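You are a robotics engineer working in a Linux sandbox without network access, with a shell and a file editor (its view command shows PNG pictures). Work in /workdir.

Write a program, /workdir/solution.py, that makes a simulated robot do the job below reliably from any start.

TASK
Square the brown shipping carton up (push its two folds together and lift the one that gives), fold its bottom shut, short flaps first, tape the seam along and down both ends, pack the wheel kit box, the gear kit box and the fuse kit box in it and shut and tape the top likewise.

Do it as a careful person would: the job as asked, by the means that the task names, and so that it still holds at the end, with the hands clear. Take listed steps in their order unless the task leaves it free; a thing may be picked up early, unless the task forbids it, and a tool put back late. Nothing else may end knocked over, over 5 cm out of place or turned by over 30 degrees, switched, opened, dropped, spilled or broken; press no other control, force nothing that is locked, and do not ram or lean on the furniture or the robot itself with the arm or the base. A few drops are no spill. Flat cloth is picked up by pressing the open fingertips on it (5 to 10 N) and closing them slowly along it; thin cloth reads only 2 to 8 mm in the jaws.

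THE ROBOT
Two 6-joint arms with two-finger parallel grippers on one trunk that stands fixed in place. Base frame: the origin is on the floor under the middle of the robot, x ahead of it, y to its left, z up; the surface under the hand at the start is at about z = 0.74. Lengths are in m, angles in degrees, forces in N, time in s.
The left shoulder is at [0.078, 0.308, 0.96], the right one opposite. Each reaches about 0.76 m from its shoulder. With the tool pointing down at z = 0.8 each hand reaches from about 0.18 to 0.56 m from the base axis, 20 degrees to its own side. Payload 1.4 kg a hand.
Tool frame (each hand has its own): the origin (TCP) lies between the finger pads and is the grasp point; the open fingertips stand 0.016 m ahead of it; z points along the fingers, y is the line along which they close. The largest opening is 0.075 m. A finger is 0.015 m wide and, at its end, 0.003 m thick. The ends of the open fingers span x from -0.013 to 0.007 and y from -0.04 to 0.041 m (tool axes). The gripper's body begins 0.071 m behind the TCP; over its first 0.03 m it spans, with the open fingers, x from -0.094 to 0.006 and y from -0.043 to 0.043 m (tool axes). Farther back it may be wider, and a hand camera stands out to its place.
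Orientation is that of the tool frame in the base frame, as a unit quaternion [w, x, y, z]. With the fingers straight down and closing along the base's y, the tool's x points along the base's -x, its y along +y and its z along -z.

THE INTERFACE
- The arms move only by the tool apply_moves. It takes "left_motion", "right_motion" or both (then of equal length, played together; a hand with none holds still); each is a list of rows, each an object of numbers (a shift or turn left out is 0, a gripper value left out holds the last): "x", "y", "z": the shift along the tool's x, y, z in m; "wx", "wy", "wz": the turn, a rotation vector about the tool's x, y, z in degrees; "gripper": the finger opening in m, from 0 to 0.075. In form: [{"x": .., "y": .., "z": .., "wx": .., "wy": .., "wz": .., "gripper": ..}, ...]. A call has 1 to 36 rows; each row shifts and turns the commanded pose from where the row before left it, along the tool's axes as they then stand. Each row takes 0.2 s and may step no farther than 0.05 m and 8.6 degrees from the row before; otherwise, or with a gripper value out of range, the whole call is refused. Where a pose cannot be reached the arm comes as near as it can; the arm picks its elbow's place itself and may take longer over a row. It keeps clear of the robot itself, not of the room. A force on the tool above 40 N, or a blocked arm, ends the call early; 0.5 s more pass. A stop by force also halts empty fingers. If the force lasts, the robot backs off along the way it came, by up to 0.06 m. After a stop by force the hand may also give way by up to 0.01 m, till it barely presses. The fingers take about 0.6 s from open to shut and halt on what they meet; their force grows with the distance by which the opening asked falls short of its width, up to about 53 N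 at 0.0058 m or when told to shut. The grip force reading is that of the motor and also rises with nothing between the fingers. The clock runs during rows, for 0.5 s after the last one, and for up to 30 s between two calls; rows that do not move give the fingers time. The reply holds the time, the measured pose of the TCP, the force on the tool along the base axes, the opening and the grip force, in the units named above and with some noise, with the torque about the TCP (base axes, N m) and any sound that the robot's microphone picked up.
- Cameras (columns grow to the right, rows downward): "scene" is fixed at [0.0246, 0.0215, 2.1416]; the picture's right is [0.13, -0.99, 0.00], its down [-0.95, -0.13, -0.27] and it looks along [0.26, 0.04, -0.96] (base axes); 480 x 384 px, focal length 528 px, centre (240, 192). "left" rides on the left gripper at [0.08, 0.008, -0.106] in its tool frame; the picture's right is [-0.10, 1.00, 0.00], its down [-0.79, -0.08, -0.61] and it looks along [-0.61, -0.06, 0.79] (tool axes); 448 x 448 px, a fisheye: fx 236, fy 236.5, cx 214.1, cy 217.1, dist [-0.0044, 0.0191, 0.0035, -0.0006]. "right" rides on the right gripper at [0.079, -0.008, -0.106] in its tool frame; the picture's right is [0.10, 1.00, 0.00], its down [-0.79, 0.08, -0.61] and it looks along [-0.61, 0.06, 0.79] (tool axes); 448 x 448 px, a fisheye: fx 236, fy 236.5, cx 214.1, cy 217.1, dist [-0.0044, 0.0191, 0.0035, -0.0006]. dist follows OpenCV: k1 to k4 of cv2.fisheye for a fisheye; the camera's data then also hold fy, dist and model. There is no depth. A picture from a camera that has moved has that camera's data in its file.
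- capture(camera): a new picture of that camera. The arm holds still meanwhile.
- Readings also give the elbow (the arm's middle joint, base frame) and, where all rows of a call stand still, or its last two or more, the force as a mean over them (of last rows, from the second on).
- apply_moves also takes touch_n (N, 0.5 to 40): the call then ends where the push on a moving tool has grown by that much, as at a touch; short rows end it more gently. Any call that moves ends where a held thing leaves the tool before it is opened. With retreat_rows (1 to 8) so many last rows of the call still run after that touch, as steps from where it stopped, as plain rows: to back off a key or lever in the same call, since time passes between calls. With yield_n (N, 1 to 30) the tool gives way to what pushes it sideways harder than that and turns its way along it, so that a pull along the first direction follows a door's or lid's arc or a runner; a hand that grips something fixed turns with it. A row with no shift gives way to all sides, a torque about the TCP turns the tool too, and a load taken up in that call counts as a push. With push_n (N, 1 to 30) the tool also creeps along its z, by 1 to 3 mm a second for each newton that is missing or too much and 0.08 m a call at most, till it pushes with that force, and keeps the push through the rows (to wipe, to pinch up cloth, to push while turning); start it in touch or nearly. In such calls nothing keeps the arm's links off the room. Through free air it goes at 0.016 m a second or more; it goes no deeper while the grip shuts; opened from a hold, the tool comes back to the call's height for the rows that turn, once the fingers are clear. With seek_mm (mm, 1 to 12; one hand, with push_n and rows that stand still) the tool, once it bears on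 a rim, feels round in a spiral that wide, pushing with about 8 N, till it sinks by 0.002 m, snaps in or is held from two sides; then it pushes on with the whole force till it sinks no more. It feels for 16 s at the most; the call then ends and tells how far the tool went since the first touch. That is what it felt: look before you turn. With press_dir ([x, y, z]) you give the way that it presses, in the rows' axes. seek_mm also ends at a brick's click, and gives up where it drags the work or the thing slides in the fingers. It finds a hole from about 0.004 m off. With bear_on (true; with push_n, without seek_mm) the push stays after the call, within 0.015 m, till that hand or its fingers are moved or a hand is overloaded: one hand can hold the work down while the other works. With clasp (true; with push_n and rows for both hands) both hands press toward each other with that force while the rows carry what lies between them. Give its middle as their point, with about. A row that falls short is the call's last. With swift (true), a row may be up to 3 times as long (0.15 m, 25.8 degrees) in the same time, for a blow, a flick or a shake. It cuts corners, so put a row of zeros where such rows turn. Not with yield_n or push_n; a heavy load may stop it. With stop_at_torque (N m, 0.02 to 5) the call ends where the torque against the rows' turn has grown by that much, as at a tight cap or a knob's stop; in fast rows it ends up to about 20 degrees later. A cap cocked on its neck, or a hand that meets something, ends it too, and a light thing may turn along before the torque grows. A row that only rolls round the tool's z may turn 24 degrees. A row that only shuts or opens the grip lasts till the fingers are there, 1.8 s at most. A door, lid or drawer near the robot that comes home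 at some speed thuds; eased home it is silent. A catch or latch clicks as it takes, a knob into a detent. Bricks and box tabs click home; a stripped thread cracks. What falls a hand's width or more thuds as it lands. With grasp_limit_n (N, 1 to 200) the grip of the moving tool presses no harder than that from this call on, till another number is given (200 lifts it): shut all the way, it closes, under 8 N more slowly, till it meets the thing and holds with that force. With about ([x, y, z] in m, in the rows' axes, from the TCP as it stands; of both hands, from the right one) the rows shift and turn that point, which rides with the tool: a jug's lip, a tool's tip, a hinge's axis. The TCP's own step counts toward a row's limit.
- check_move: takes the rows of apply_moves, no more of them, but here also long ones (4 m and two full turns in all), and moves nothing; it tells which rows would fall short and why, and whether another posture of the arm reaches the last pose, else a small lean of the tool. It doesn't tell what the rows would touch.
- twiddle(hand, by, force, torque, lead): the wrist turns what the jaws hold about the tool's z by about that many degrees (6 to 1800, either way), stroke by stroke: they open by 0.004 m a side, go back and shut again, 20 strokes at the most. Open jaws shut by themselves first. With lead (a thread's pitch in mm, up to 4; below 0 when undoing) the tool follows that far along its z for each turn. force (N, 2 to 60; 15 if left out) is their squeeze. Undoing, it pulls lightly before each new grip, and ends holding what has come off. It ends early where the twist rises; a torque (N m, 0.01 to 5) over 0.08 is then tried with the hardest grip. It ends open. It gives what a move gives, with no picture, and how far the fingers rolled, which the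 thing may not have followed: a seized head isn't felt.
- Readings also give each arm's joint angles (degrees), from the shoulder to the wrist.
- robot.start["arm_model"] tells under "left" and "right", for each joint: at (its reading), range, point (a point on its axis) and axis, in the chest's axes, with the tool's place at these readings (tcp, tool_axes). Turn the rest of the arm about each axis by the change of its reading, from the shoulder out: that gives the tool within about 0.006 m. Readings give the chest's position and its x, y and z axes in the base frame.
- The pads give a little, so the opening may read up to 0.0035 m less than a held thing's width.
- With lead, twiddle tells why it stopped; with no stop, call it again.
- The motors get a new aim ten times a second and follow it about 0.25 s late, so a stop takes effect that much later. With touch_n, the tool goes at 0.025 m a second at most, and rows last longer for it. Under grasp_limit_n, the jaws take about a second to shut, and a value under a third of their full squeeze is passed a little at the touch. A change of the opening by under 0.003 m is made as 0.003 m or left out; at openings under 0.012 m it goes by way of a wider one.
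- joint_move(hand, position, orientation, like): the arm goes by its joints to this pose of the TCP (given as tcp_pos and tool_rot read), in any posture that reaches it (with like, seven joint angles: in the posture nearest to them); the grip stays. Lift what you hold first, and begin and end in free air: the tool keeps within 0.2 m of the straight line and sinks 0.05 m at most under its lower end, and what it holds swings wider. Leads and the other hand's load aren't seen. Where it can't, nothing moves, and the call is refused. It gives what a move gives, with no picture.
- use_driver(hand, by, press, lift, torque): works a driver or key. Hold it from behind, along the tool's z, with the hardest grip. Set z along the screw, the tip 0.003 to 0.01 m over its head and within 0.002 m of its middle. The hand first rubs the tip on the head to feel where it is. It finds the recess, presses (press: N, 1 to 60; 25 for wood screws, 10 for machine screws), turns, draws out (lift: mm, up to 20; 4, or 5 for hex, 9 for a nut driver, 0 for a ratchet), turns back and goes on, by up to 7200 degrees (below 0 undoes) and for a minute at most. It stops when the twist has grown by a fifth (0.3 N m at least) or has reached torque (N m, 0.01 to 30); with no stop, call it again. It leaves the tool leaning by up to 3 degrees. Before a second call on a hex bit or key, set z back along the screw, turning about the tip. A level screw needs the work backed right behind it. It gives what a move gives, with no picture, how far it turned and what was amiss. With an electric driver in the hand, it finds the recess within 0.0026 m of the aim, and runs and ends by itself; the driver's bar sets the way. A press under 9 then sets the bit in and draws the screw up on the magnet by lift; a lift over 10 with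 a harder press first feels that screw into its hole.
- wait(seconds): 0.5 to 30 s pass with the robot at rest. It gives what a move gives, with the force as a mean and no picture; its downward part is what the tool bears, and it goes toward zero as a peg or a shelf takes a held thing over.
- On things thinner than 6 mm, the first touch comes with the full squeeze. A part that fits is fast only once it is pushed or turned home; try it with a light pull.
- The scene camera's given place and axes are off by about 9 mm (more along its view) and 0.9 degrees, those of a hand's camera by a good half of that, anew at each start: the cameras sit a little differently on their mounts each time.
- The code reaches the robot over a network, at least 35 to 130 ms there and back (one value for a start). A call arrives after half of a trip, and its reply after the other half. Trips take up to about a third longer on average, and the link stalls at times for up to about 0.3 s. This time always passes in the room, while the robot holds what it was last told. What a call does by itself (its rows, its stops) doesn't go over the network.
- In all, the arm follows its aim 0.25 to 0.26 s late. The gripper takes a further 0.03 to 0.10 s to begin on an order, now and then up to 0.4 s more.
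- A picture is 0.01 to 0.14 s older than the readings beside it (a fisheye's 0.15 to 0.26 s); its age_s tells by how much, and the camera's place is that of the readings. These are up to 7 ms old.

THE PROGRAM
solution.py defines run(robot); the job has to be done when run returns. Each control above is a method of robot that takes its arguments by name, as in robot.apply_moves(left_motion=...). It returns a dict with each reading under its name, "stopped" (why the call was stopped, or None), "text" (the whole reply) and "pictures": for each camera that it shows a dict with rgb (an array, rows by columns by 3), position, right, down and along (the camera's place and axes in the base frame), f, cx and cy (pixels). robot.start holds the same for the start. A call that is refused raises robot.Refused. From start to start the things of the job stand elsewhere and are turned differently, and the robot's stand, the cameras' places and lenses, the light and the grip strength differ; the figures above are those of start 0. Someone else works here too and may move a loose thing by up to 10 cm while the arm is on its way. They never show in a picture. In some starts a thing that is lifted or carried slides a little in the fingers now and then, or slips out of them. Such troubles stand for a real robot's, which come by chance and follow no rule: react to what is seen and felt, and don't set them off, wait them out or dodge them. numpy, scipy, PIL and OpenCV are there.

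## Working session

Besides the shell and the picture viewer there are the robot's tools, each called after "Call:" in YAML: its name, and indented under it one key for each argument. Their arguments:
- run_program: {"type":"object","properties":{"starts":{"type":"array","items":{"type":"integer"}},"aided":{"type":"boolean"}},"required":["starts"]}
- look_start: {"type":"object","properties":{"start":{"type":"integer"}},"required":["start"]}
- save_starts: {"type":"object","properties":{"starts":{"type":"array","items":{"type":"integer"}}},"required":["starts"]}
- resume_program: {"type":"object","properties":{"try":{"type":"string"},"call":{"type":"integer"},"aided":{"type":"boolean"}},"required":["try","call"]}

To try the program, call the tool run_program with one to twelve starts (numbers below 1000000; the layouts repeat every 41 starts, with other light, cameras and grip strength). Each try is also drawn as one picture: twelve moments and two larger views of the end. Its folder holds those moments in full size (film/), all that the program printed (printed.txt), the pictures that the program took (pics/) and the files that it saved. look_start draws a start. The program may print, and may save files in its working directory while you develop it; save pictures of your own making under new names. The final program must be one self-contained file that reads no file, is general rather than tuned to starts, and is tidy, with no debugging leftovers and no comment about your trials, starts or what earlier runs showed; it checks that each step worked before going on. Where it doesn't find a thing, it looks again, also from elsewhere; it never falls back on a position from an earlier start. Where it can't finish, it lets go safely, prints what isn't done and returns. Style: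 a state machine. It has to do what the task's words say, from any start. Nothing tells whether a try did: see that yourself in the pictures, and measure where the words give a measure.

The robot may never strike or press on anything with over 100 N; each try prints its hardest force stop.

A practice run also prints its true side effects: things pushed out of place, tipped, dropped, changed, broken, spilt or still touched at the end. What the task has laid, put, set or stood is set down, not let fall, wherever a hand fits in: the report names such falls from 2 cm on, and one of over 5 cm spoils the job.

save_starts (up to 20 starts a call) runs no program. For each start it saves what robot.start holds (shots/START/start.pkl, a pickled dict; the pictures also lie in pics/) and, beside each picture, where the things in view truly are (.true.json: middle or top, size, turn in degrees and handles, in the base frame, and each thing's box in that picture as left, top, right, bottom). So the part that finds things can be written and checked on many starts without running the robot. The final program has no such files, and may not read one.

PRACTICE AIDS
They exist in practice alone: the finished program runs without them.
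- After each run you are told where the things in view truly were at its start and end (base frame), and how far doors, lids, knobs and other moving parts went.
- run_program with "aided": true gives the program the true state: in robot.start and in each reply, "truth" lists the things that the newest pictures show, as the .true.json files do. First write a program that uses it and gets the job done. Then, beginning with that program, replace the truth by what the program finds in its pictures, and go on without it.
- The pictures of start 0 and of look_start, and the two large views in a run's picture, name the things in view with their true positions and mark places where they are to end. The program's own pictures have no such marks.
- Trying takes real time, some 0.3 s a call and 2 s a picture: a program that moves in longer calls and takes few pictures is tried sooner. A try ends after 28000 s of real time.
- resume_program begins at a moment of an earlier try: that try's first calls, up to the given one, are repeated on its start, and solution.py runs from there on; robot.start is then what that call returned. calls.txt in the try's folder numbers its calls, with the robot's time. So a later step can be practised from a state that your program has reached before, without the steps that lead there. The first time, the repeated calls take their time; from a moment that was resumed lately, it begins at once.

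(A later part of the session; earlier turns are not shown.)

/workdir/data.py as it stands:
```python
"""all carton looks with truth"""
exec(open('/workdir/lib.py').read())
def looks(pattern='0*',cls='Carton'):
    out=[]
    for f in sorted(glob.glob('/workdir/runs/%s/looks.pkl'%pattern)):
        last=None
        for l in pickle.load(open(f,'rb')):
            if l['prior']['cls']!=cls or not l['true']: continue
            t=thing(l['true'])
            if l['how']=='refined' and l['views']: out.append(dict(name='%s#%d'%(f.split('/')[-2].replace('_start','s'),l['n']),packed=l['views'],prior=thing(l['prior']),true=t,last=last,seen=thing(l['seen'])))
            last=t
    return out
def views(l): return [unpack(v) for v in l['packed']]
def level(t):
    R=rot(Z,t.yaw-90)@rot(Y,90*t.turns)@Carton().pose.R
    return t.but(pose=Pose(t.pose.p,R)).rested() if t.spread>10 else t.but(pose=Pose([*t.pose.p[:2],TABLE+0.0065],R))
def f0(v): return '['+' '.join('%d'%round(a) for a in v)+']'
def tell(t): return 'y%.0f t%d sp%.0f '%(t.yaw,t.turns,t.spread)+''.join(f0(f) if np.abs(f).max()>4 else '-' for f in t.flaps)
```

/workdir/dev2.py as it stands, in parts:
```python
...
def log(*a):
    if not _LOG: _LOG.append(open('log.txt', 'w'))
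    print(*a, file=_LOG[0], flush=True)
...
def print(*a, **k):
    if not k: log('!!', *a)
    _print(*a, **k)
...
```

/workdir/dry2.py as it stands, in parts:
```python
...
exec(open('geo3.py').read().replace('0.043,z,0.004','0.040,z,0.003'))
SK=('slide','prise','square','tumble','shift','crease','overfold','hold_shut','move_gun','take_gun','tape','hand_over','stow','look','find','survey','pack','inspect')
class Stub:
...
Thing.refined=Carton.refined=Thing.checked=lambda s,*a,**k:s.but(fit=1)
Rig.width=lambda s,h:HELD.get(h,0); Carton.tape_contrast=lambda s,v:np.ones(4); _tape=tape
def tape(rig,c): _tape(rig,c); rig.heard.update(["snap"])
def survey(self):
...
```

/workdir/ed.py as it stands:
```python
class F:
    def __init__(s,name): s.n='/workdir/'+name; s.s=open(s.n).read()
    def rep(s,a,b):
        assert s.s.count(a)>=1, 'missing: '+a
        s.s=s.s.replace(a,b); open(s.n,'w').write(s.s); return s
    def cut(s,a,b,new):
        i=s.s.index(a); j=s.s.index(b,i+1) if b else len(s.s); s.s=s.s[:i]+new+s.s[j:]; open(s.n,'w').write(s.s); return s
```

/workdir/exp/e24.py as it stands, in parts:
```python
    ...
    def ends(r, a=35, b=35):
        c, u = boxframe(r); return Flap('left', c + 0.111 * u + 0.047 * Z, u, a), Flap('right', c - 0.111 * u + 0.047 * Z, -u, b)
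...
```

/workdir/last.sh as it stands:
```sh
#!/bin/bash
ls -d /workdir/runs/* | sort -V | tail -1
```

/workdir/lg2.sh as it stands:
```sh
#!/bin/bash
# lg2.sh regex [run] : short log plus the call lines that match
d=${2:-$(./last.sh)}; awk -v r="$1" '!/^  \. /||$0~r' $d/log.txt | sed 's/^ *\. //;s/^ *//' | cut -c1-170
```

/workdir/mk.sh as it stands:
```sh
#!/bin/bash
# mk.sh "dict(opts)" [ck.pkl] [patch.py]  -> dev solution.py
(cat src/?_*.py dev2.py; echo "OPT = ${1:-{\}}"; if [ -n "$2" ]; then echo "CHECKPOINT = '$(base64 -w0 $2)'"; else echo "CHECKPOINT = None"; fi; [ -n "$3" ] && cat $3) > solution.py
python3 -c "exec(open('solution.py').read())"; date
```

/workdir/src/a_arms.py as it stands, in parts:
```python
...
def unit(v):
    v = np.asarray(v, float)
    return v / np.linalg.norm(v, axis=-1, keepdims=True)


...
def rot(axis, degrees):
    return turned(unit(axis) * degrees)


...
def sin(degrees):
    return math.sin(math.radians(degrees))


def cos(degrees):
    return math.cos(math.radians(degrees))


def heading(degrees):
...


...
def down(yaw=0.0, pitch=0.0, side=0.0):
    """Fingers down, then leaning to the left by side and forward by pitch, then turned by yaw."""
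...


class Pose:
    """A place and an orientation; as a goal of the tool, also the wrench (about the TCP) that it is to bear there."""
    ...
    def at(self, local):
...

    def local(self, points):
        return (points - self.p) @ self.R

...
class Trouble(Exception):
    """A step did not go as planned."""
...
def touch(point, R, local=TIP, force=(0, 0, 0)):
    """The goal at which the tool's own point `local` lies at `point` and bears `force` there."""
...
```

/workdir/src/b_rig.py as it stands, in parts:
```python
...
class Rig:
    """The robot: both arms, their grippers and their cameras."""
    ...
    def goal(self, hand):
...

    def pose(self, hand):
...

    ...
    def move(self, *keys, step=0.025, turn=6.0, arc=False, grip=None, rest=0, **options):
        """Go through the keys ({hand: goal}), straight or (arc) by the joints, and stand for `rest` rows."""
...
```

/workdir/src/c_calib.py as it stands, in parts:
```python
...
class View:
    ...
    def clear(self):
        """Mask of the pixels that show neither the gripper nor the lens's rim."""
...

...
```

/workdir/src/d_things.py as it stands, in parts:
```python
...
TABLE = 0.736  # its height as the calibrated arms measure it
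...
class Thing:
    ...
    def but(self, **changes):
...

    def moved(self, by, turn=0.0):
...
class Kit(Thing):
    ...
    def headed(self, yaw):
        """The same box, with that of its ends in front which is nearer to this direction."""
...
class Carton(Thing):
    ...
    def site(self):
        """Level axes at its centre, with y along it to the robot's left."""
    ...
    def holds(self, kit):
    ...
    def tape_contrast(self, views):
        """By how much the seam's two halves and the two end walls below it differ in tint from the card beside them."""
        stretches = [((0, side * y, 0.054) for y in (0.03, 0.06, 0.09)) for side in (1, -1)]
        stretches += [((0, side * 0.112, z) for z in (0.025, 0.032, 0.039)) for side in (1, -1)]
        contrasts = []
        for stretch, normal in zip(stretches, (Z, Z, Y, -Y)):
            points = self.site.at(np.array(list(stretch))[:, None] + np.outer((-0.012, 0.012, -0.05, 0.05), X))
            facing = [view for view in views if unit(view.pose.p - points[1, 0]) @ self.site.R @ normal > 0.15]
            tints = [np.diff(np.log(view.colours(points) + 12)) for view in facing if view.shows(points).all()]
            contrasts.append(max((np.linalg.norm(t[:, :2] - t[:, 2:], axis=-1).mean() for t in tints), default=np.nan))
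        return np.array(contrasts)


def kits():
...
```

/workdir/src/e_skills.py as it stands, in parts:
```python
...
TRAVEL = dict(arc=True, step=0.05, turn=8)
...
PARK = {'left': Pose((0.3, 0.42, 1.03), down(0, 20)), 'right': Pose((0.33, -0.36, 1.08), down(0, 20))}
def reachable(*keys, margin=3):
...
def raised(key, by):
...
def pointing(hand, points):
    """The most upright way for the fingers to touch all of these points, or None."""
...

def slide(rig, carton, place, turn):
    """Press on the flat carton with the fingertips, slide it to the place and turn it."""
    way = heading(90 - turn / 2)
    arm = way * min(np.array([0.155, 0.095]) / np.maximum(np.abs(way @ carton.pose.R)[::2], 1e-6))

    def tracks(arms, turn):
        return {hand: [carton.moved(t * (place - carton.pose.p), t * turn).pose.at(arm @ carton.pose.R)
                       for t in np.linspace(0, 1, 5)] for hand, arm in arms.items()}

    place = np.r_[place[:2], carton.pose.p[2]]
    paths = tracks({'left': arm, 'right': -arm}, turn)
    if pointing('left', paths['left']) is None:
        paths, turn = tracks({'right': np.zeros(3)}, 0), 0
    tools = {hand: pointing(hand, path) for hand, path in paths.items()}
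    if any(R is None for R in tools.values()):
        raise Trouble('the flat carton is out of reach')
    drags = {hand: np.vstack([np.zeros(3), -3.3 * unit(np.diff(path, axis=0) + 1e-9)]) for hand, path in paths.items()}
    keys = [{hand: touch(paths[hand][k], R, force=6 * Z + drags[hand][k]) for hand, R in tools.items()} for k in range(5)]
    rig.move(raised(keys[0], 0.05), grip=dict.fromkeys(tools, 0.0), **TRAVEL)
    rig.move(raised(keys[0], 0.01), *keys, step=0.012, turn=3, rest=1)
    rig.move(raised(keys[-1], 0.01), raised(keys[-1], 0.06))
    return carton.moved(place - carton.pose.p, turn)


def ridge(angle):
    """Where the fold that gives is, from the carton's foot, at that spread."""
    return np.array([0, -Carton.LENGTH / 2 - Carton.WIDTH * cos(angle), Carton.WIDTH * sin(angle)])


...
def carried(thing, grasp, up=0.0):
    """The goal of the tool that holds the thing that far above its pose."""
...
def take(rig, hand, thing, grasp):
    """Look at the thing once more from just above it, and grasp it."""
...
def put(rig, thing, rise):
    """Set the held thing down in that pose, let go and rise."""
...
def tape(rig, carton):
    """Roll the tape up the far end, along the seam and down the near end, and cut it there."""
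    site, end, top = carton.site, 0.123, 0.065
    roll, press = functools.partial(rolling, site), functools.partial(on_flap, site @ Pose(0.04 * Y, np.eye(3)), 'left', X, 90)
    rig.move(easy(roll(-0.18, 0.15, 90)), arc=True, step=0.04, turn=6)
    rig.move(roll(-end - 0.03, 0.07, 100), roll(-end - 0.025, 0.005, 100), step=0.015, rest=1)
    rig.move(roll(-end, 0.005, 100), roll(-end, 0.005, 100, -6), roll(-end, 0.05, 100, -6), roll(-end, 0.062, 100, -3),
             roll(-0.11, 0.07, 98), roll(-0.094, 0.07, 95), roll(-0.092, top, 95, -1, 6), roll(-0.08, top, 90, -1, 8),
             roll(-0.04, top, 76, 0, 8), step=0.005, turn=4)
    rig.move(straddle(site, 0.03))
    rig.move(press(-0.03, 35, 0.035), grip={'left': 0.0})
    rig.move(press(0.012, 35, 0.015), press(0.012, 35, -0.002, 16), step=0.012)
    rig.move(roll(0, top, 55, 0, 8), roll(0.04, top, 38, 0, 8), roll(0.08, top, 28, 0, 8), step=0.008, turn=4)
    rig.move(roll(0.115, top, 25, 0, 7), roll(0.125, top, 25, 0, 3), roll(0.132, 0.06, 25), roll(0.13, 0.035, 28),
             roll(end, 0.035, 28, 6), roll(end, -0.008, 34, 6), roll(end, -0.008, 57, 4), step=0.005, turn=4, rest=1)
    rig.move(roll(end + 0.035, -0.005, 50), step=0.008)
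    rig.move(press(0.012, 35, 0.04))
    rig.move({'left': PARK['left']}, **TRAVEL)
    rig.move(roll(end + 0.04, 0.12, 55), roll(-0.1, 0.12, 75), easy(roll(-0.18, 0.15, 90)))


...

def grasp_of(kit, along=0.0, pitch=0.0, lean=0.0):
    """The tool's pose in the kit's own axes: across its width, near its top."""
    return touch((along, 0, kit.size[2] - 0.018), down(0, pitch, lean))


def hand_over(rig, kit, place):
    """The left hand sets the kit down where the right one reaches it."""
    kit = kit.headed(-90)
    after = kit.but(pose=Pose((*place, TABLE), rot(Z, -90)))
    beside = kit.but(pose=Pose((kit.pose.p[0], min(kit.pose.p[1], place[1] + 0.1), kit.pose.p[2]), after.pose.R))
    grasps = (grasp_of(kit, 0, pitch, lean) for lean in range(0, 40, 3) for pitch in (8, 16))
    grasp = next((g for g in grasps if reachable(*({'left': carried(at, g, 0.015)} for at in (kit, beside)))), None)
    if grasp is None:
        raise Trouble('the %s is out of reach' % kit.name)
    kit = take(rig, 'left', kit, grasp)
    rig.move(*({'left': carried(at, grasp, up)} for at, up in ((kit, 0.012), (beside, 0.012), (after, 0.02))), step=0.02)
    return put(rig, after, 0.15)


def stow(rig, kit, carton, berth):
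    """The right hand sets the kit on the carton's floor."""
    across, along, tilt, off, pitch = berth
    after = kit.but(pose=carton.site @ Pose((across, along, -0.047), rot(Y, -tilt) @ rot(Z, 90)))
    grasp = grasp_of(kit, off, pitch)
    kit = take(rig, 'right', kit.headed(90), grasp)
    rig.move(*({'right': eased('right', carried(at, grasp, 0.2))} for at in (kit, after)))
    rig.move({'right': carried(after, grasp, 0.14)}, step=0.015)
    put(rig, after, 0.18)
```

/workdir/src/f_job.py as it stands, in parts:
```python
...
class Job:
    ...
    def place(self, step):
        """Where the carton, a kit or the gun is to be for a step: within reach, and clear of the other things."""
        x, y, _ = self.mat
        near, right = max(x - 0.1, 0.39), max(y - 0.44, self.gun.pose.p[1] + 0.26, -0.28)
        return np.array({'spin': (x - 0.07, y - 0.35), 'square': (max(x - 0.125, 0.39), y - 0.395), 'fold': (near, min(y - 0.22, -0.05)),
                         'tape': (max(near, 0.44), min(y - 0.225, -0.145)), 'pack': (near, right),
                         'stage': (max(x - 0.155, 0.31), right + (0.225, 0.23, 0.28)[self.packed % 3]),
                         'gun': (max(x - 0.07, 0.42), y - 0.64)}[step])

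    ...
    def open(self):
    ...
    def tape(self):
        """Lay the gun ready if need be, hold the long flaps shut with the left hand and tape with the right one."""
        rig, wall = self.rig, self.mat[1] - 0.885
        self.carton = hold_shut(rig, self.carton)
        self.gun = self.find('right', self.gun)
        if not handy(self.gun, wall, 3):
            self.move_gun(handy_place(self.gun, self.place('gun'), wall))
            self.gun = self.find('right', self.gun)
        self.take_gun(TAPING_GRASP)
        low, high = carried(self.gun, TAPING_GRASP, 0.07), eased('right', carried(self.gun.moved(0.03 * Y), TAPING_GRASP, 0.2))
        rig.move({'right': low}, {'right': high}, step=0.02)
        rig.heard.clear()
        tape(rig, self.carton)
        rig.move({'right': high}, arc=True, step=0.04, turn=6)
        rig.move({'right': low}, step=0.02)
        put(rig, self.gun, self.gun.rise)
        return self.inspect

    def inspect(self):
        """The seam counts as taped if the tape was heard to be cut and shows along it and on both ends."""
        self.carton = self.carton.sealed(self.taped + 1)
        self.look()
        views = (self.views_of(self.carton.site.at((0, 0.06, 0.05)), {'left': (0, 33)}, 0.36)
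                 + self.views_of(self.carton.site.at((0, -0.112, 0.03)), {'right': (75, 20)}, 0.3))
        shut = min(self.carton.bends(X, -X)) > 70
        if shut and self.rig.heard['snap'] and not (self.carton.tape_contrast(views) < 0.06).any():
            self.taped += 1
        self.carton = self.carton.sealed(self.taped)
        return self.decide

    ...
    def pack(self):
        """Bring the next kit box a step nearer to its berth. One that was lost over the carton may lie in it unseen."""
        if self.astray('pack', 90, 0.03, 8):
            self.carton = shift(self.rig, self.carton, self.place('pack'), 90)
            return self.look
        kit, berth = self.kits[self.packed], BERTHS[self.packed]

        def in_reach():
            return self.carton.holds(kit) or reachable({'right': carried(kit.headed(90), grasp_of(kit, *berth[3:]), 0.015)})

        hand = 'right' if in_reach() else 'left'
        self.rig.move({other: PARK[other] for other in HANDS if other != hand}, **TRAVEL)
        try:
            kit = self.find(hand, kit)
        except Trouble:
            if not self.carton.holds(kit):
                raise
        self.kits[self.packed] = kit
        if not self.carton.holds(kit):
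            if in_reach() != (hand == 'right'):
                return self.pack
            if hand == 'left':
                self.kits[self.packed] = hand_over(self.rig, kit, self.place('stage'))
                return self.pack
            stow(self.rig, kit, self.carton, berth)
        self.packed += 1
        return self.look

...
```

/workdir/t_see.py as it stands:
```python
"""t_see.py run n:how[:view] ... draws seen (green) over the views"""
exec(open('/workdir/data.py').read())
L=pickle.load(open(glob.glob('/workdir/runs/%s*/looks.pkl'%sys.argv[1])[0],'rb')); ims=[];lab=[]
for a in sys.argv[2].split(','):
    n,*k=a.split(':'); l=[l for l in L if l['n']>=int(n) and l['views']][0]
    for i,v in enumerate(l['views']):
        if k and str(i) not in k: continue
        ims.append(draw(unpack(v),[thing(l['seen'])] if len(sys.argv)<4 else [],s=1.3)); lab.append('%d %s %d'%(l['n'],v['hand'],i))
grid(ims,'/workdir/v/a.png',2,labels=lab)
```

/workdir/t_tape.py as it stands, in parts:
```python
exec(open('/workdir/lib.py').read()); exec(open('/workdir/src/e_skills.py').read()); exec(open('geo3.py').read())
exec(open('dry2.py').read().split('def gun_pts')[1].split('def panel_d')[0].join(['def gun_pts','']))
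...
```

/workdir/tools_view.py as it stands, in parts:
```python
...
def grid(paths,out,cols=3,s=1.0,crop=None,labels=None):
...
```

```bash
cd /workdir; ./lg2.sh 'take:|put:|stow|hand_over' runs/063_start69 | sed -n '/r whe/,/r gea/p' | head -60; cat runs/063_start69/calls.txt | sed -n '1,3p'
```

```text
r whe [0.470 0.092 0.744] y-90 e[3 -5] 0 fit0.59
#241 take:2 l p[0.472 0.090 0.912] e[-1 2 2] er[0 0 2] F[-10 5 -4] ff[0 0 0] g75
#242 take:3 l p[0.475 0.086 0.822] e[2 -2 2] er[-1 -1 -1] F[0 0 2] ff[0 0 0] g75
c whe [0.470 0.092 0.744] y-90 e[1 -1] 0 fit0.37
#244 take:7 l p[0.473 0.088 0.762] e[2 -3 2] er[-1 -1 -1] F[1 -1 2] ff[0 0 0] g75
#246 hand_over:10 l p[0.316 -0.054 0.766] e[-1 1 -6] er[0 0 -1] F[6 -8 -3] ff[0 0 -1] g54
#247 put:3 l p[0.316 -0.055 0.764] e[-1 0 2] er[0 0 0] F[0 1 1] ff[0 0 -1] g54
#248 put:4 l p[0.316 -0.055 0.755] e[-1 0 3] er[0 0 0] F[0 2 6] ff[0 0 2] g54
#250 put:11 l p[0.317 -0.056 0.787] e[0 -1 0] er[0 0 0] F[0 -1 -2] ff[0 0 0] g60
#251 put:12 l p[0.319 -0.058 0.900] e[3 -3 -2] er[0 -1 0] F[1 0 -2] ff[0 0 0] g60
== pack #251 t606
r whe [0.311 -0.049 0.736] y-90 e[2 -7] 2 fit0.36
#255 take:2 r p[0.311 -0.034 0.904] e[-1 0 2] er[0 -1 -2] F[-4 -6 -1] ff[0 0 0] g75
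#256 take:3 r p[0.313 -0.033 0.812] e[1 2 0] er[0 -1 0] F[0 -1 1] ff[0 0 0] g75
c whe [0.311 -0.049 0.736] y-90 e[1 -4] 0 fit0.30
#258 take:7 r p[0.312 -0.031 0.752] e[1 1 0] er[0 -1 0] F[1 0 1] ff[0 0 0] g75
!! pack: the fingers missed the wheel kit box
== recover #260 t627
r car [0.388 -0.278 0.788] y89 t3 sp87 [96 90 95 90]- e[2 -2] -1 s-3 f[2 3 -1 -3] fit0.35
== pack #264 t635
r whe [0.356 -0.104 0.736] y-90 e[-60 71] -1 fit0.04
f whe [0.356 -0.104 0.736] y-90 e[1 -5] 0 fit0.40
c whe [0.356 -0.104 0.736] y-90 e[1 -5] 0 fit0.40
#268 take:2 r p[0.355 -0.087 0.903] e[-1 1 1] er[0 -1 -2] F[-7 -4 -2] ff[0 0 0] g75
#269 take:3 r p[0.359 -0.087 0.812] e[2 0 0] er[0 -1 0] F[0 1 2] ff[0 0 0] g75
c whe [0.356 -0.104 0.736] y-90 e[5 -4] 0 fit0.28
#271 take:7 r p[0.365 -0.102 0.772] e[4 -16 20] er[-4 -2 1] F[-1 2 10] ff[0 0 0] g75
!! pack: the fingers missed the wheel kit box
== recover #273 t661
r car [0.388 -0.278 0.788] y89 t3 sp87 [95 90 95 90]- e[5 -2] -0 s-3 f[0 4 0 -1] fit0.35
== pack #277 t669
r whe [0.356 -0.104 0.736] y-90 e[0 -5] 0 fit0.37
#281 take:2 r p[0.355 -0.088 0.904] e[-1 -1 2] er[0 0 0] F[-5 -5 -2] ff[0 0 0] g75
#282 take:3 r p[0.357 -0.086 0.812] e[2 1 0] er[0 -1 0] F[0 0 2] ff[0 0 0] g75
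c whe [0.356 -0.104 0.736] y-90 e[1 -4] 0 fit0.28
#284 take:7 r p[0.361 -0.088 0.759] e[4 -2 7] er[-1 -2 1] F[0 -1 3] ff[0 0 0] g75
#286 stow:6 r p[0.422 -0.290 0.957] e[-1 -1 -1] er[0 0 -1] F[6 2 1] ff[0 0 -1] g55
#287 stow:7 r p[0.420 -0.290 0.897] e[-3 -1 -1] er[0 1 0] F[0 0 1] ff[0 0 -1] g55
#288 put:3 r p[0.419 -0.290 0.767] e[-4 -1 0] er[0 1 0] F[0 0 1] ff[0 0 -1] g55
#289 put:4 r p[0.425 -0.288 0.761] e[1 1 4] er[1 0 0] F[-1 1 9] ff[0 0 2] g54
#291 put:11 r p[0.427 -0.289 0.792] e[4 0 0] er[0 -1 0] F[-1 0 -3] ff[0 0 0] g61
#292 put:12 r p[0.431 -0.290 0.938] e[8 -1 1] er[0 -2 0] F[0 2 -2] ff[0 0 0] g61
r car [0.391 -0.290 0.788] y89 t3 sp87 [95 90 90 90]- e[4 0] -1 s-2 f[2 5 -4 -2] fit0.37
== pack #295 t709
r gea [0.562 0.092 0.744] y-90 e[-1 -5] -1 fit0.59
1 4.6 s apply_moves
2 4.7 s capture
3 4.7 s capture
```

```bash
cd /workdir; grep -E "inspect|tape \[|== fold_long|== put_back" runs/063_start101/log.txt | head -12; ls runs/063_start101/pics | wc -l; ls runs/063_start101/pics | sed -n '95,100p'; grep -E "^(19[5-9]|20[0-9]) " runs/063_start101/calls.txt | tr '\n' ';'
```

```text
== fold_long #105 t242
== fold_long #112 t263
== fold_long #127 t290
== fold_long #141 t316
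== inspect #186 t439
  tape [0.294 0.294 0.264 0.038] {'rip': 13, 'snap': 1}
== fold_long #194 t458
== fold_long #201 t473
== inspect #233 t576
  tape [0.290 0.290 0.248 0.040] {'rip': 12, 'snap': 1}
== fold_long #241 t596
== inspect #273 t696
248
224_left.json
224_left.png
225_right.json
225_right.png
228_left.json
228_left.png
195 461.5 s apply_moves;196 463.4 s apply_moves;197 466.8 s apply_moves;198 468.6 s apply_moves;199 472.7 s apply_moves;200 472.8 s capture;201 472.9 s capture;202 478.3 s apply_moves;203 481.1 s apply_moves;204 482.5 s apply_moves;205 485.9 s apply_moves;206 485.9 s capture;207 490.3 s apply_moves;208 491.8 s apply_moves;209 491.9 s capture;
```

```bash
cd /workdir; ls runs/063_start101/pics | grep png | awk -F_ '$1>=186 && $1<=275' | tr '\n' ' '; python3 - <<'E'
from tools_view import grid
import glob
P=sorted(glob.glob('runs/063_start101/pics/*.png'))
def n(p): return int(p.split('/')[-1].split('_')[0])
A=[p for p in P if 186<=n(p)<=194][-2:]+[p for p in P if 273<=n(p)<=281][-2:]
print(A); grid(A,'v/a.png',2,s=1.3,crop=(0,0,448,290))
E
```

```text
190_right.png 193_right.png 224_left.png 225_right.png 228_left.png 230_right.png 236_left.png 237_right.png 243_right.png 246_right.png ['runs/063_start101/pics/190_right.png', 'runs/063_start101/pics/193_right.png', 'runs/063_start101/pics/279_left.png', 'runs/063_start101/pics/281_right.png']
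```

View /workdir/v/a.png

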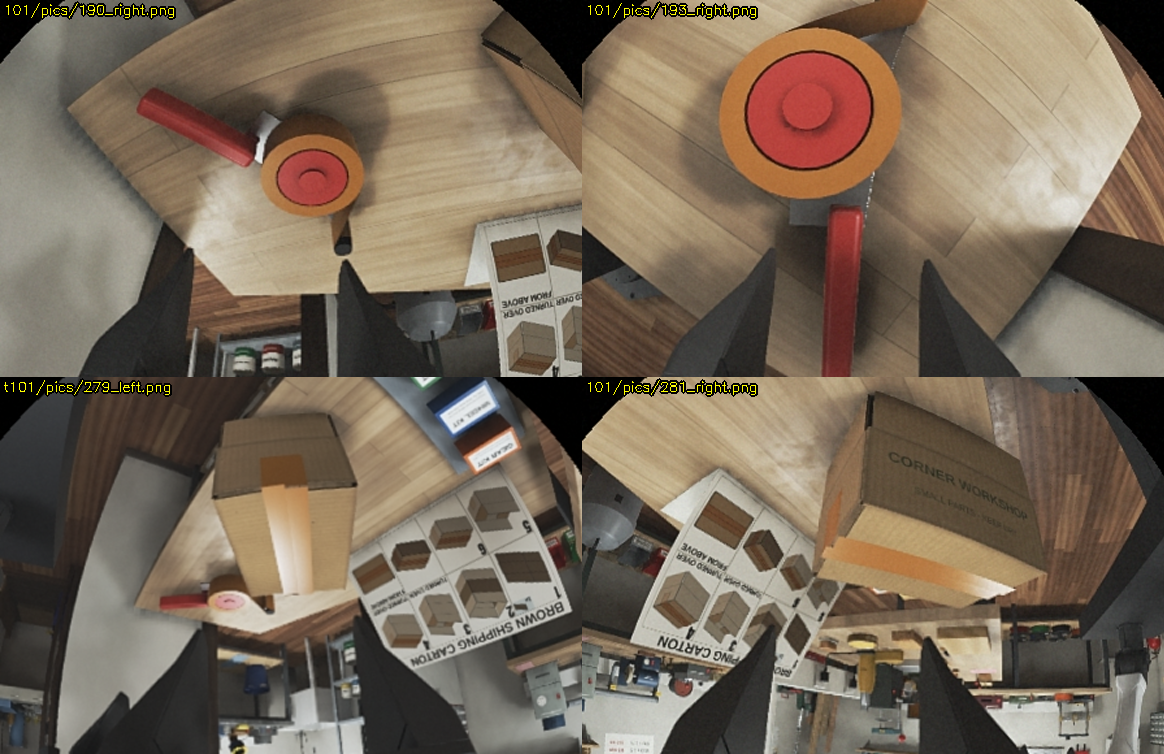

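```bash
cd /workdir; python3 - <<'E'
from tools_view import grid
import glob
grid(['runs/063_start101/pics/228_left.png','runs/063_start101/pics/230_right.png'],'v/a.png',2,s=2.2,crop=(120,0,400,220))
E
grep -A14 "== fold_long #141" runs/063_start101/log.txt | head -0;  ./lg2.sh ' tape:' runs/063_start101 | sed -n '/== fold_long #141/,/== inspect/p' | grep -E "tape:[0-9]+ r|>>" | cut -c1-120
```

```text
#165 tape:10 r p[0.518 -0.526 0.948] e[0 -4 -2] er[0 0 0] F[1 -1 -6] ff[0 0 -4] g22
#166 tape:4 r p[0.601 -0.299 1.193] e[-2 0 -5] er[1 2 -1] F[5 -3 -3] ff[0 0 -4] g22
#167 tape:5 r p[0.602 -0.300 1.041] e[-1 -2 -3] er[1 2 0] F[6 -3 -2] ff[0 0 -4] g22
>> #168 rrip
#168 tape:6 r p[0.562 -0.255 1.113] e[-1 -2 -1] er[0 1 0] F[8 -4 1] ff[0 0 -4] g22
>> #169 rrrip
#169 tape:6 r p[0.486 -0.166 1.117] e[6 -5 1] er[-1 -1 0] F[5 -1 6] ff[0 0 4] g22
>> #173 rrrrrip
#173 tape:12 r p[0.310 0.022 1.040] e[1 -7 -5] er[-3 0 -1] F[0 -5 3] ff[0 0 4] g22
>> #174 rrip
#174 tape:13 r p[0.282 0.058 1.013] e[1 -1 2] er[-1 0 0] F[-5 10 -4] ff[-4 4 -4] g22
>> #175 rsnap
#175 tape:13 r p[0.328 0.004 1.030] e[-2 -2 1] er[-1 0 1] F[-4 3 -8] ff[-3 3 -4] g22
#176 tape:15 r p[0.290 0.045 1.021] e[-3 -1 -1] er[0 1 1] F[-1 -7 -7] ff[0 0 -4] g22
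#179 tape:18 r p[0.599 -0.302 1.203] e[-5 -3 5] er[-1 0 -1] F[-8 3 -12] ff[0 0 -4] g22
#180 tape:13 r p[0.516 -0.524 0.960] e[-2 -2 10] er[-1 -1 1] F[0 0 -3] ff[0 0 -4] g22
#181 tape:14 r p[0.515 -0.555 0.826] e[-4 -4 6] er[-1 1 0] F[0 1 -2] ff[0 0 -4] g22
```

View /workdir/v/a.png

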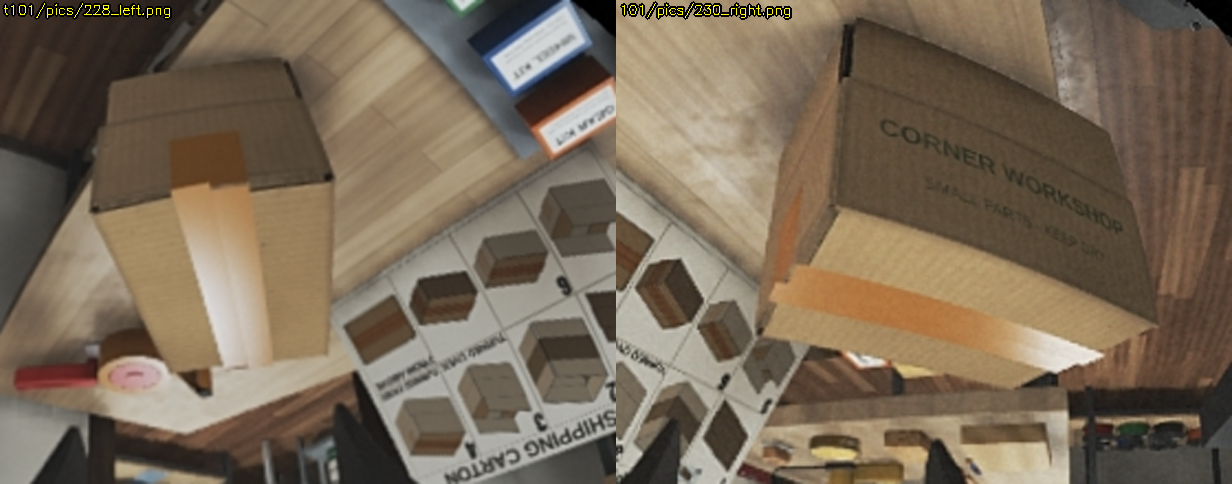

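```bash
cd /workdir; cat > insp.py <<'E'
"""the last two inspect pictures of each inspect of runs"""
import sys,glob,re,json
from tools_view import grid
out=[];lab=[]
for d in sorted(glob.glob('runs/%s*'%sys.argv[1])):
    P=sorted(glob.glob(d+'/pics/*.png'),key=lambda p:int(p.split('/')[-1].split('_')[0]))
    T=[(float(l.split()[1]),int(l.split()[0])) for l in open(d+'/calls.txt') if 'capture' in l]
    L=[l for l in open(d+'/log.txt') if l.startswith('==')]
    P=[p for p in P if not p.split('/')[-1].startswith('000')]
    for a,b in zip(L,L[1:]):
        if a.startswith('== inspect'):
            n=int(re.search(r'#(\d+)',b)[1]); k=[i for i,(t,c) in enumerate(T) if c<=n][-2:]
            out+=[P[i] for i in k]; lab+=[d[-6:]+' %d'%n]*2
grid(out,'v/a.png',4,s=float(sys.argv[2]) if len(sys.argv)>2 else 1.3,crop=(110,0,370,220),labels=lab)
E
python3 insp.py '063_start[46]' 1.5
```

```text
(no output)
```

View /workdir/v/a.png

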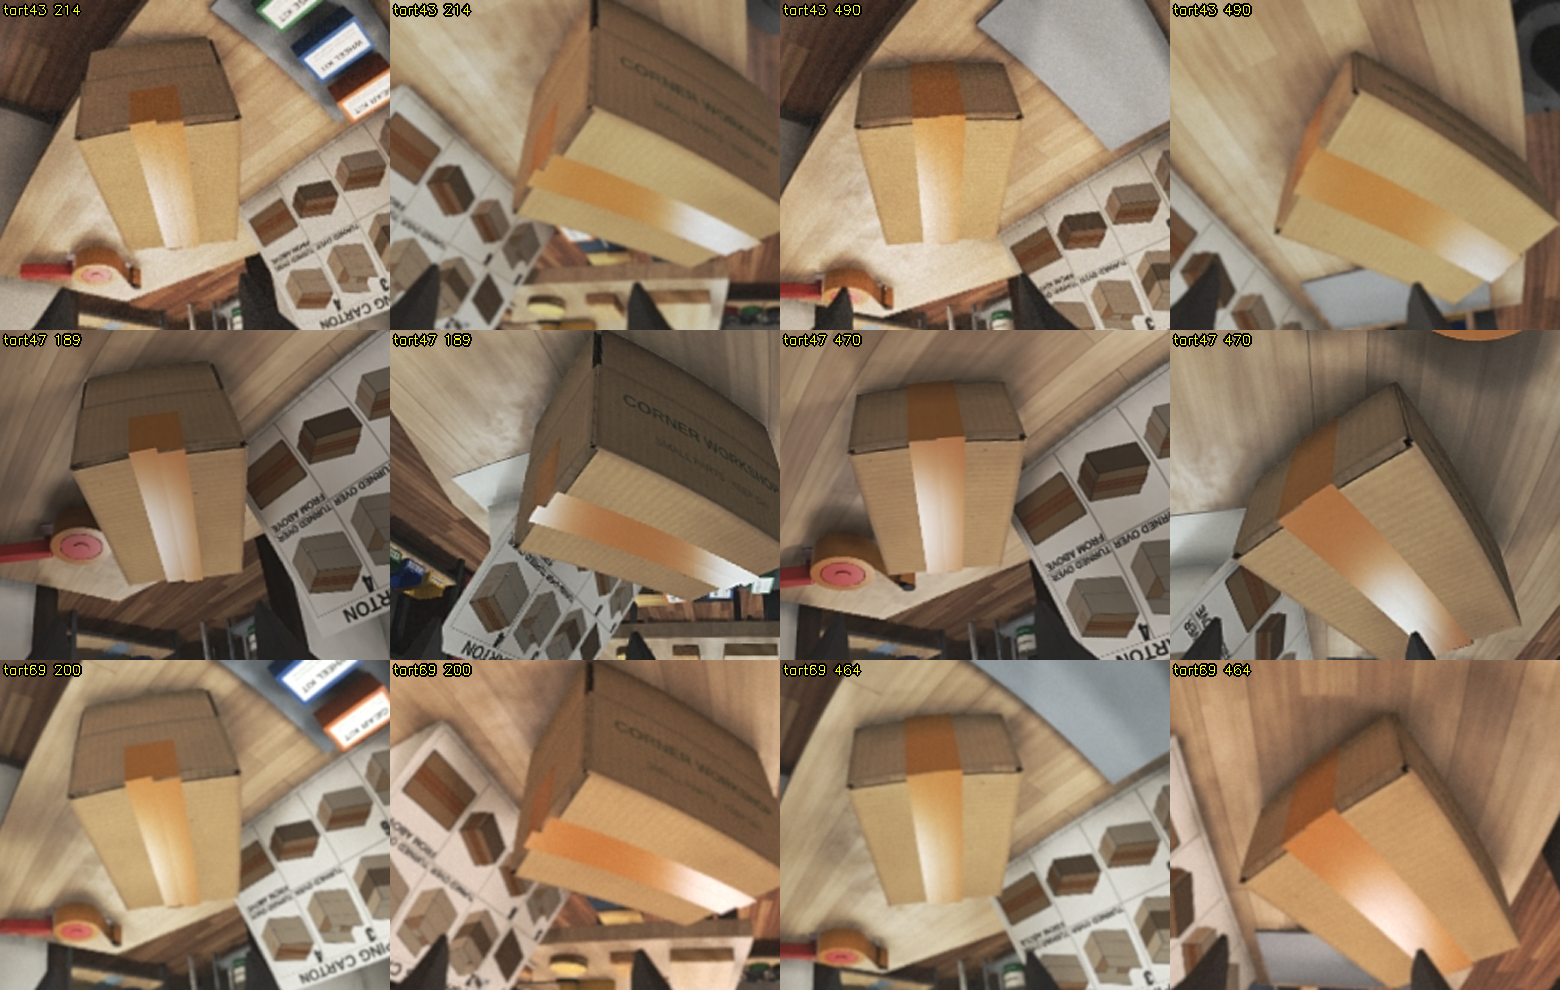

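```bash
cd /workdir; ./lg2.sh ' tape:' runs/063_start47 | tac | sed -n '/== inspect/,/== fold_long/p' | sed '/== fold_long/q' | tac | grep -E "tape:[0-9]+ |>>" | cut -c1-120; grep -h "snap" runs/063_start{43,69}/log.txt | grep '>>'
```

```text
#441 tape:10 r p[0.387 -0.426 0.952] e[1 -3 2] er[-1 -1 0] F[0 0 -7] ff[0 0 -4] g22
#442 tape:4 r p[0.575 -0.294 1.127] e[-6 2 4] er[1 1 -1] F[-9 2 -10] ff[0 0 -4] g22
#443 tape:5 r p[0.578 -0.295 0.976] e[-3 1 7] er[0 0 0] F[-1 -2 -1] ff[0 0 -4] g22
>> #444 rrip
#444 tape:6 r p[0.544 -0.250 1.037] e[-1 2 -1] er[0 1 0] F[7 -3 -2] ff[0 0 -4] g22
>> #445 rrip
#445 tape:6 r p[0.469 -0.155 1.034] e[4 -4 -6] er[-1 0 -1] F[5 0 4] ff[0 0 4] g22
#446 tape:9 l p[0.413 -0.108 0.867] e[5 -3 -1] er[-1 -1 1] F[0 0 -3] ff[0 0 0] g52
#447 tape:10 l p[0.472 -0.001 0.880] e[6 5 0] er[1 -2 2] F[-8 3 0] ff[0 0 0] g0
#448 tape:11 l p[0.428 -0.029 0.847] e[-5 3 4] er[-1 1 0] F[-1 5 25] ff[0 0 16] g0
>> #449 rrrrrip
#449 tape:12 r p[0.306 0.046 0.961] e[1 -2 -9] er[-2 1 0] F[0 -6 4] ff[0 0 4] g22
>> #450 rrip
#450 tape:13 r p[0.279 0.082 0.935] e[0 2 0] er[0 -1 0] F[-6 7 -1] ff[-4 5 -4] g22
>> #451 rsnap, rsnap
#451 tape:13 r p[0.324 0.028 0.953] e[-1 5 -1] er[0 0 1] F[-2 10 -6] ff[-3 3 -4] g22
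#452 tape:15 r p[0.292 0.070 0.948] e[2 4 2] er[1 0 0] F[-2 -6 -2] ff[0 0 -4] g22
#453 tape:16 l p[0.433 -0.030 0.885] e[0 2 1] er[0 0 0] F[-1 1 -3] ff[0 0 0] g0
#454 tape:17 l p[0.308 0.419 1.016] e[3 -1 1] er[0 -1 0] F[4 0 3] ff[0 0 0] g0
#455 tape:18 r p[0.579 -0.299 1.127] e[-1 -3 4] er[0 -1 -2] F[-7 3 -9] ff[0 0 -4] g22
#456 tape:13 r p[0.386 -0.421 0.950] e[0 3 1] er[-1 -1 1] F[5 -3 -2] ff[0 0 -4] g22
#457 tape:14 r p[0.384 -0.451 0.819] e[-2 2 -1] er[-1 1 0] F[2 0 -1] ff[0 0 -4] g22
   >> #195 rsnap
   >> #471 rsnap, rsnap
   >> #181 rsnap
   >> #445 rsnap, rsnap
```

```bash
cd /workdir; export OMP_NUM_THREADS=1; python3 - <<'E'
from ed import F
f=F('src/e_skills.py')
f.cut("def slide(rig","def ridge(",'''def drag(rig, paths, press):
    """Press the shut fingertips on the first point of their path and draw them along it."""
    tools = {hand: pointing(hand, path) for hand, path in paths.items()}
    if any(R is None for R in tools.values()):
        raise Trouble('the fingertips cannot reach there')
    pulls = {hand: np.vstack([np.zeros(3), -0.55 * unit(np.diff(path, axis=0) + 1e-9)]) for hand, path in paths.items()}
    keys = [{hand: touch(paths[hand][k], R, force=press * (Z + pulls[hand][k])) for hand, R in tools.items()} for k in range(5)]
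    rig.move(raised(keys[0], 0.05), grip=dict.fromkeys(tools, 0.0), **TRAVEL)
    rig.move(raised(keys[0], 0.01), *keys, step=0.012, turn=3, rest=1)
    rig.move(raised(keys[-1], 0.01), raised(keys[-1], 0.06))


def slide(rig, carton, place, turn):
    """Slide the flat carton to the place and turn it."""
    way = heading(90 - turn / 2)
    arm = way * min(np.array([0.155, 0.095]) / np.maximum(np.abs(way @ carton.pose.R)[::2], 1e-6))

    def tracks(arms, turn):
        return {hand: [carton.moved(t * (place - carton.pose.p), t * turn).pose.at(arm @ carton.pose.R)
                       for t in np.linspace(0, 1, 5)] for hand, arm in arms.items()}

    place = np.r_[place[:2], carton.pose.p[2]]
    paths = tracks({'left': arm, 'right': -arm}, turn)
    if pointing('left', paths['left']) is None:
        paths, turn = tracks({'right': np.zeros(3)}, 0), 0
    drag(rig, paths, 6)
    return carton.moved(place - carton.pose.p, turn)


''')
f.cut("def grasp_of(","def stow(",'''def grasp_of(kit, along=0.0, pitch=0.0, lean=0.0):
    """The tool's pose in the kit's own axes: across its width, with the higher fingertip well below its top."""
    return touch((along, 0, max(kit.size[2] - 0.018 - 0.03 * sin(lean), 0.004 + 0.0375 * sin(lean))), down(0, pitch, lean))


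def hand_over(rig, kit, carton, place):
    """The left hand sets the kit down where the right one reaches it. One that is too far off it only draws nearer."""
    kit = kit.headed(-90)
    after = kit.but(pose=Pose((*place, TABLE), rot(Z, -90)))
    beside = kit.but(pose=Pose((kit.pose.p[0], min(kit.pose.p[1], place[1] + 0.1), kit.pose.p[2]), after.pose.R))
    room = max(carton.site.local(kit.pose.p)[1] - 0.13, 0.02)
    pitches = [pitch for pitch in range(8, 57, 8) if 0.094 * cos(pitch) - 0.071 * sin(pitch) < room][:2]
    grasps = (grasp_of(kit, 0, pitch, lean) for lean in range(0, 19, 3) for pitch in pitches)
    grasp = next((g for g in grasps if reachable(*({'left': carried(at, g, 0.015)} for at in (kit, beside)))), None)
    if grasp is None:
        drag(rig, {'left': kit.pose.p + np.linspace((0.012, 0, kit.size[2]), (-0.068, 0, kit.size[2]), 5)}, 4.5)
        return kit.moved(-0.07 * X)
    kit = take(rig, 'left', kit, grasp)
    rig.move(*({'left': carried(at, grasp, up)} for at, up in ((kit, 0.012), (beside, 0.012), (after, 0.02))), step=0.02)
    return put(rig, after, 0.15)


''')
f.rep("""roll(-end, 0.05, 100, -6), roll(-end, 0.062, 100, -3),
             roll(-0.11, 0.07, 98), roll(-0.094, 0.07, 95), roll(-0.092, top, 95, -1, 6), roll(-0.08, top, 90, -1, 8),
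             roll(-0.04, top, 76, 0, 8), step=0.005, turn=4)
""","""roll(-end, 0.05, 100, -6), roll(-end, 0.062, 100, -3),
             roll(-0.11, 0.07, 98), step=0.005, turn=4)
    if not rig.heard['rip']:
        raise Trouble('the tape has not taken on the end wall')
    rig.move(roll(-0.094, 0.07, 95), roll(-0.092, top, 95, -1, 6), roll(-0.08, top, 90, -1, 8), roll(-0.04, top, 76, 0, 8),
             step=0.005, turn=4)
""")
f.rep("""roll(end, -0.008, 34, 6), roll(end, -0.008, 57, 4), step=0.005, turn=4, rest=1)
    rig.move(roll(end + 0.035, -0.005, 50), step=0.008)
""","""roll(end, -0.008, 34, 6), step=0.005, turn=4)
    for slope in range(40, 65, 4):
        if not rig.heard['snap']:
            rig.move(roll(end, -0.008, slope, 5), step=0.005, turn=4)
    rig.move(roll(end + 0.035, -0.005, 45), step=0.008)
""")
f.rep("""    site, end, top = carton.site, 0.123, 0.065
""","""    site, end, top = carton.site, 0.123, 0.065
    rig.heard.clear()
""")
f=F('src/f_job.py')
f.rep("        rig.heard.clear()\n","")
f.rep("""                         'stage': (max(x - 0.155, 0.31), right + (0.225, 0.23, 0.28)[self.packed % 3]),
""","""                         'stage': (max(x - 0.155, 0.31), self.carton.pose.p[1] + (0.23, 0.235, 0.28)[self.packed % 3]),
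""")
f.cut("        def in_reach():","        self.rig.move({other: PARK",'''        def in_reach():
            return self.carton.holds(kit) or (kit.pose.p[1] > self.place('stage')[1] - 0.016 and
                                              reachable({'right': carried(kit.headed(90), grasp_of(kit, *berth[3:]), 0.015)}))

        hand = 'right' if in_reach() else 'left'
''')
f.rep("hand_over(self.rig, kit, self.place('stage'))","hand_over(self.rig, kit, self.carton, self.place('stage'))")
f.rep("""        if shut and self.rig.heard['snap'] and not (self.carton.tape_contrast(views) < 0.06).any():
            self.taped += 1
""","""        faint = (self.carton.tape_contrast(views) < 0.055).any() and self.tries['inspect'] < 2
        if shut and self.rig.heard['snap'] and not faint:
            self.taped, self.tries['inspect'] = self.taped + 1, 0
""")
f.rep('''"""The seam counts as taped if the tape was heard to be cut and shows along it and on both ends."""''','''"""The seam counts as taped if it stays shut and the tape was heard to be cut. Tape that hardly shows is doubled."""''')
f=F('src/d_things.py')
f.rep("@ self.site.R @ normal > 0.15]","@ self.site.R @ normal > 0.3]")
f=F('dry2.py')
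f.rep("Rig.width=lambda","Rig.pose=lambda s,h:s.goal(h); Rig.width=lambda")
f.rep("""def tape(rig,c): _tape(rig,c); rig.heard.update(["snap"])""","""class Heard(collections.Counter):
    def __getitem__(s,k): return k=='rip' or sys._getframe(1).f_code.co_name=='inspect'
def tape(rig,c): rig.heard=Heard(); _tape(rig,c)""")
f.rep("SK=('slide',","SK=('drag','slide',")
E
python3 dry2.py 19,10,2,6,34,14,13,39 ; python3 - <<'E'
import glob
for f in sorted(glob.glob('/workdir/src/?_*.py')): exec(open(f).read())
for x in (0.567,0.575,0.617,0.667):
  out=[]
  for y in (0.085,0.135,0.185,0.235,0.285):
    kit=kits()[1].moved(np.array([x,y,0]),-90)
    out.append(next((l for l in range(0,40,3) for p in (8,16) if reachable({'left':carried(kit,grasp_of(kit,0,p,l),0.015)})),None))
  print(x,out)
E
```

```text
secs 886.0000000000058 919.6000000000064
crease:224               carton flaps l[ 0 -1] n=8  s34:3p8/t3 s19:3p8/t3 s6:3p8/t3 s10:3p8/t3
stow:402                 free r    n=8  s13:8/t3 s19:8/t3 s10:8/t3 s34:8/t3
stow:403                 free r    n=7  s13:8/t3 s19:8/t3 s10:8/t3 s34:8/t3
stow:404                 free r    n=8  s10:14/t3 s39:14/t3 s13:14/t3 s6:14/t3
stow:405                 free r    n=8  s19:-7/t3 s2:-6/t3 s34:-6/t3 s14:-6/t3
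square:123               room l    n=4  s39:7kits/t0 s6:7kits/t0 s14:7kits/t0 s10:7kits/t0
tape:361                 room r    n=7  s2:2mast/t1 s6:2mast/t1 s10:2mast/t1 s13:2mast/t1
stow:402                 room r    n=2  s14:7kits/t3 s2:7kits/t3
hand_over:394            free l    n=3  s14:17/t3 s6:20/t3 s13:21/t3
0.567 [6, 3, 0, 0, 0]
0.575 [6, 3, 0, 0, 0]
0.617 [15, 12, 9, 9, 9]
0.667 [30, 24, 21, 21, 21]
```

```bash
cd /workdir; export OMP_NUM_THREADS=1; cat > sum.sh <<'E'
#!/bin/bash
# sum.sh RUN : state sequence, tape checks and remarks
for d in runs/$1_*; do echo "## $d"; grep -E '^==' $d/log.txt | awk '{printf "%s ", $2}' | sed 's/fold_short/fs/g;s/fold_long/fl/g;s/put_back/pb/g;s/tumble/tu/g;s/inspect/in/g;s/pack/pk/g;s/recover/REC/g'; echo; grep -E 'tape \[|>>|!!' $d/log.txt | grep -Ev '>> #[0-9]+ r*(rip|snap)$' | cut -c1-200; done
E
chmod +x sum.sh; ./mk.sh "dict()"
```

```text
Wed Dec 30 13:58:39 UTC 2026
```

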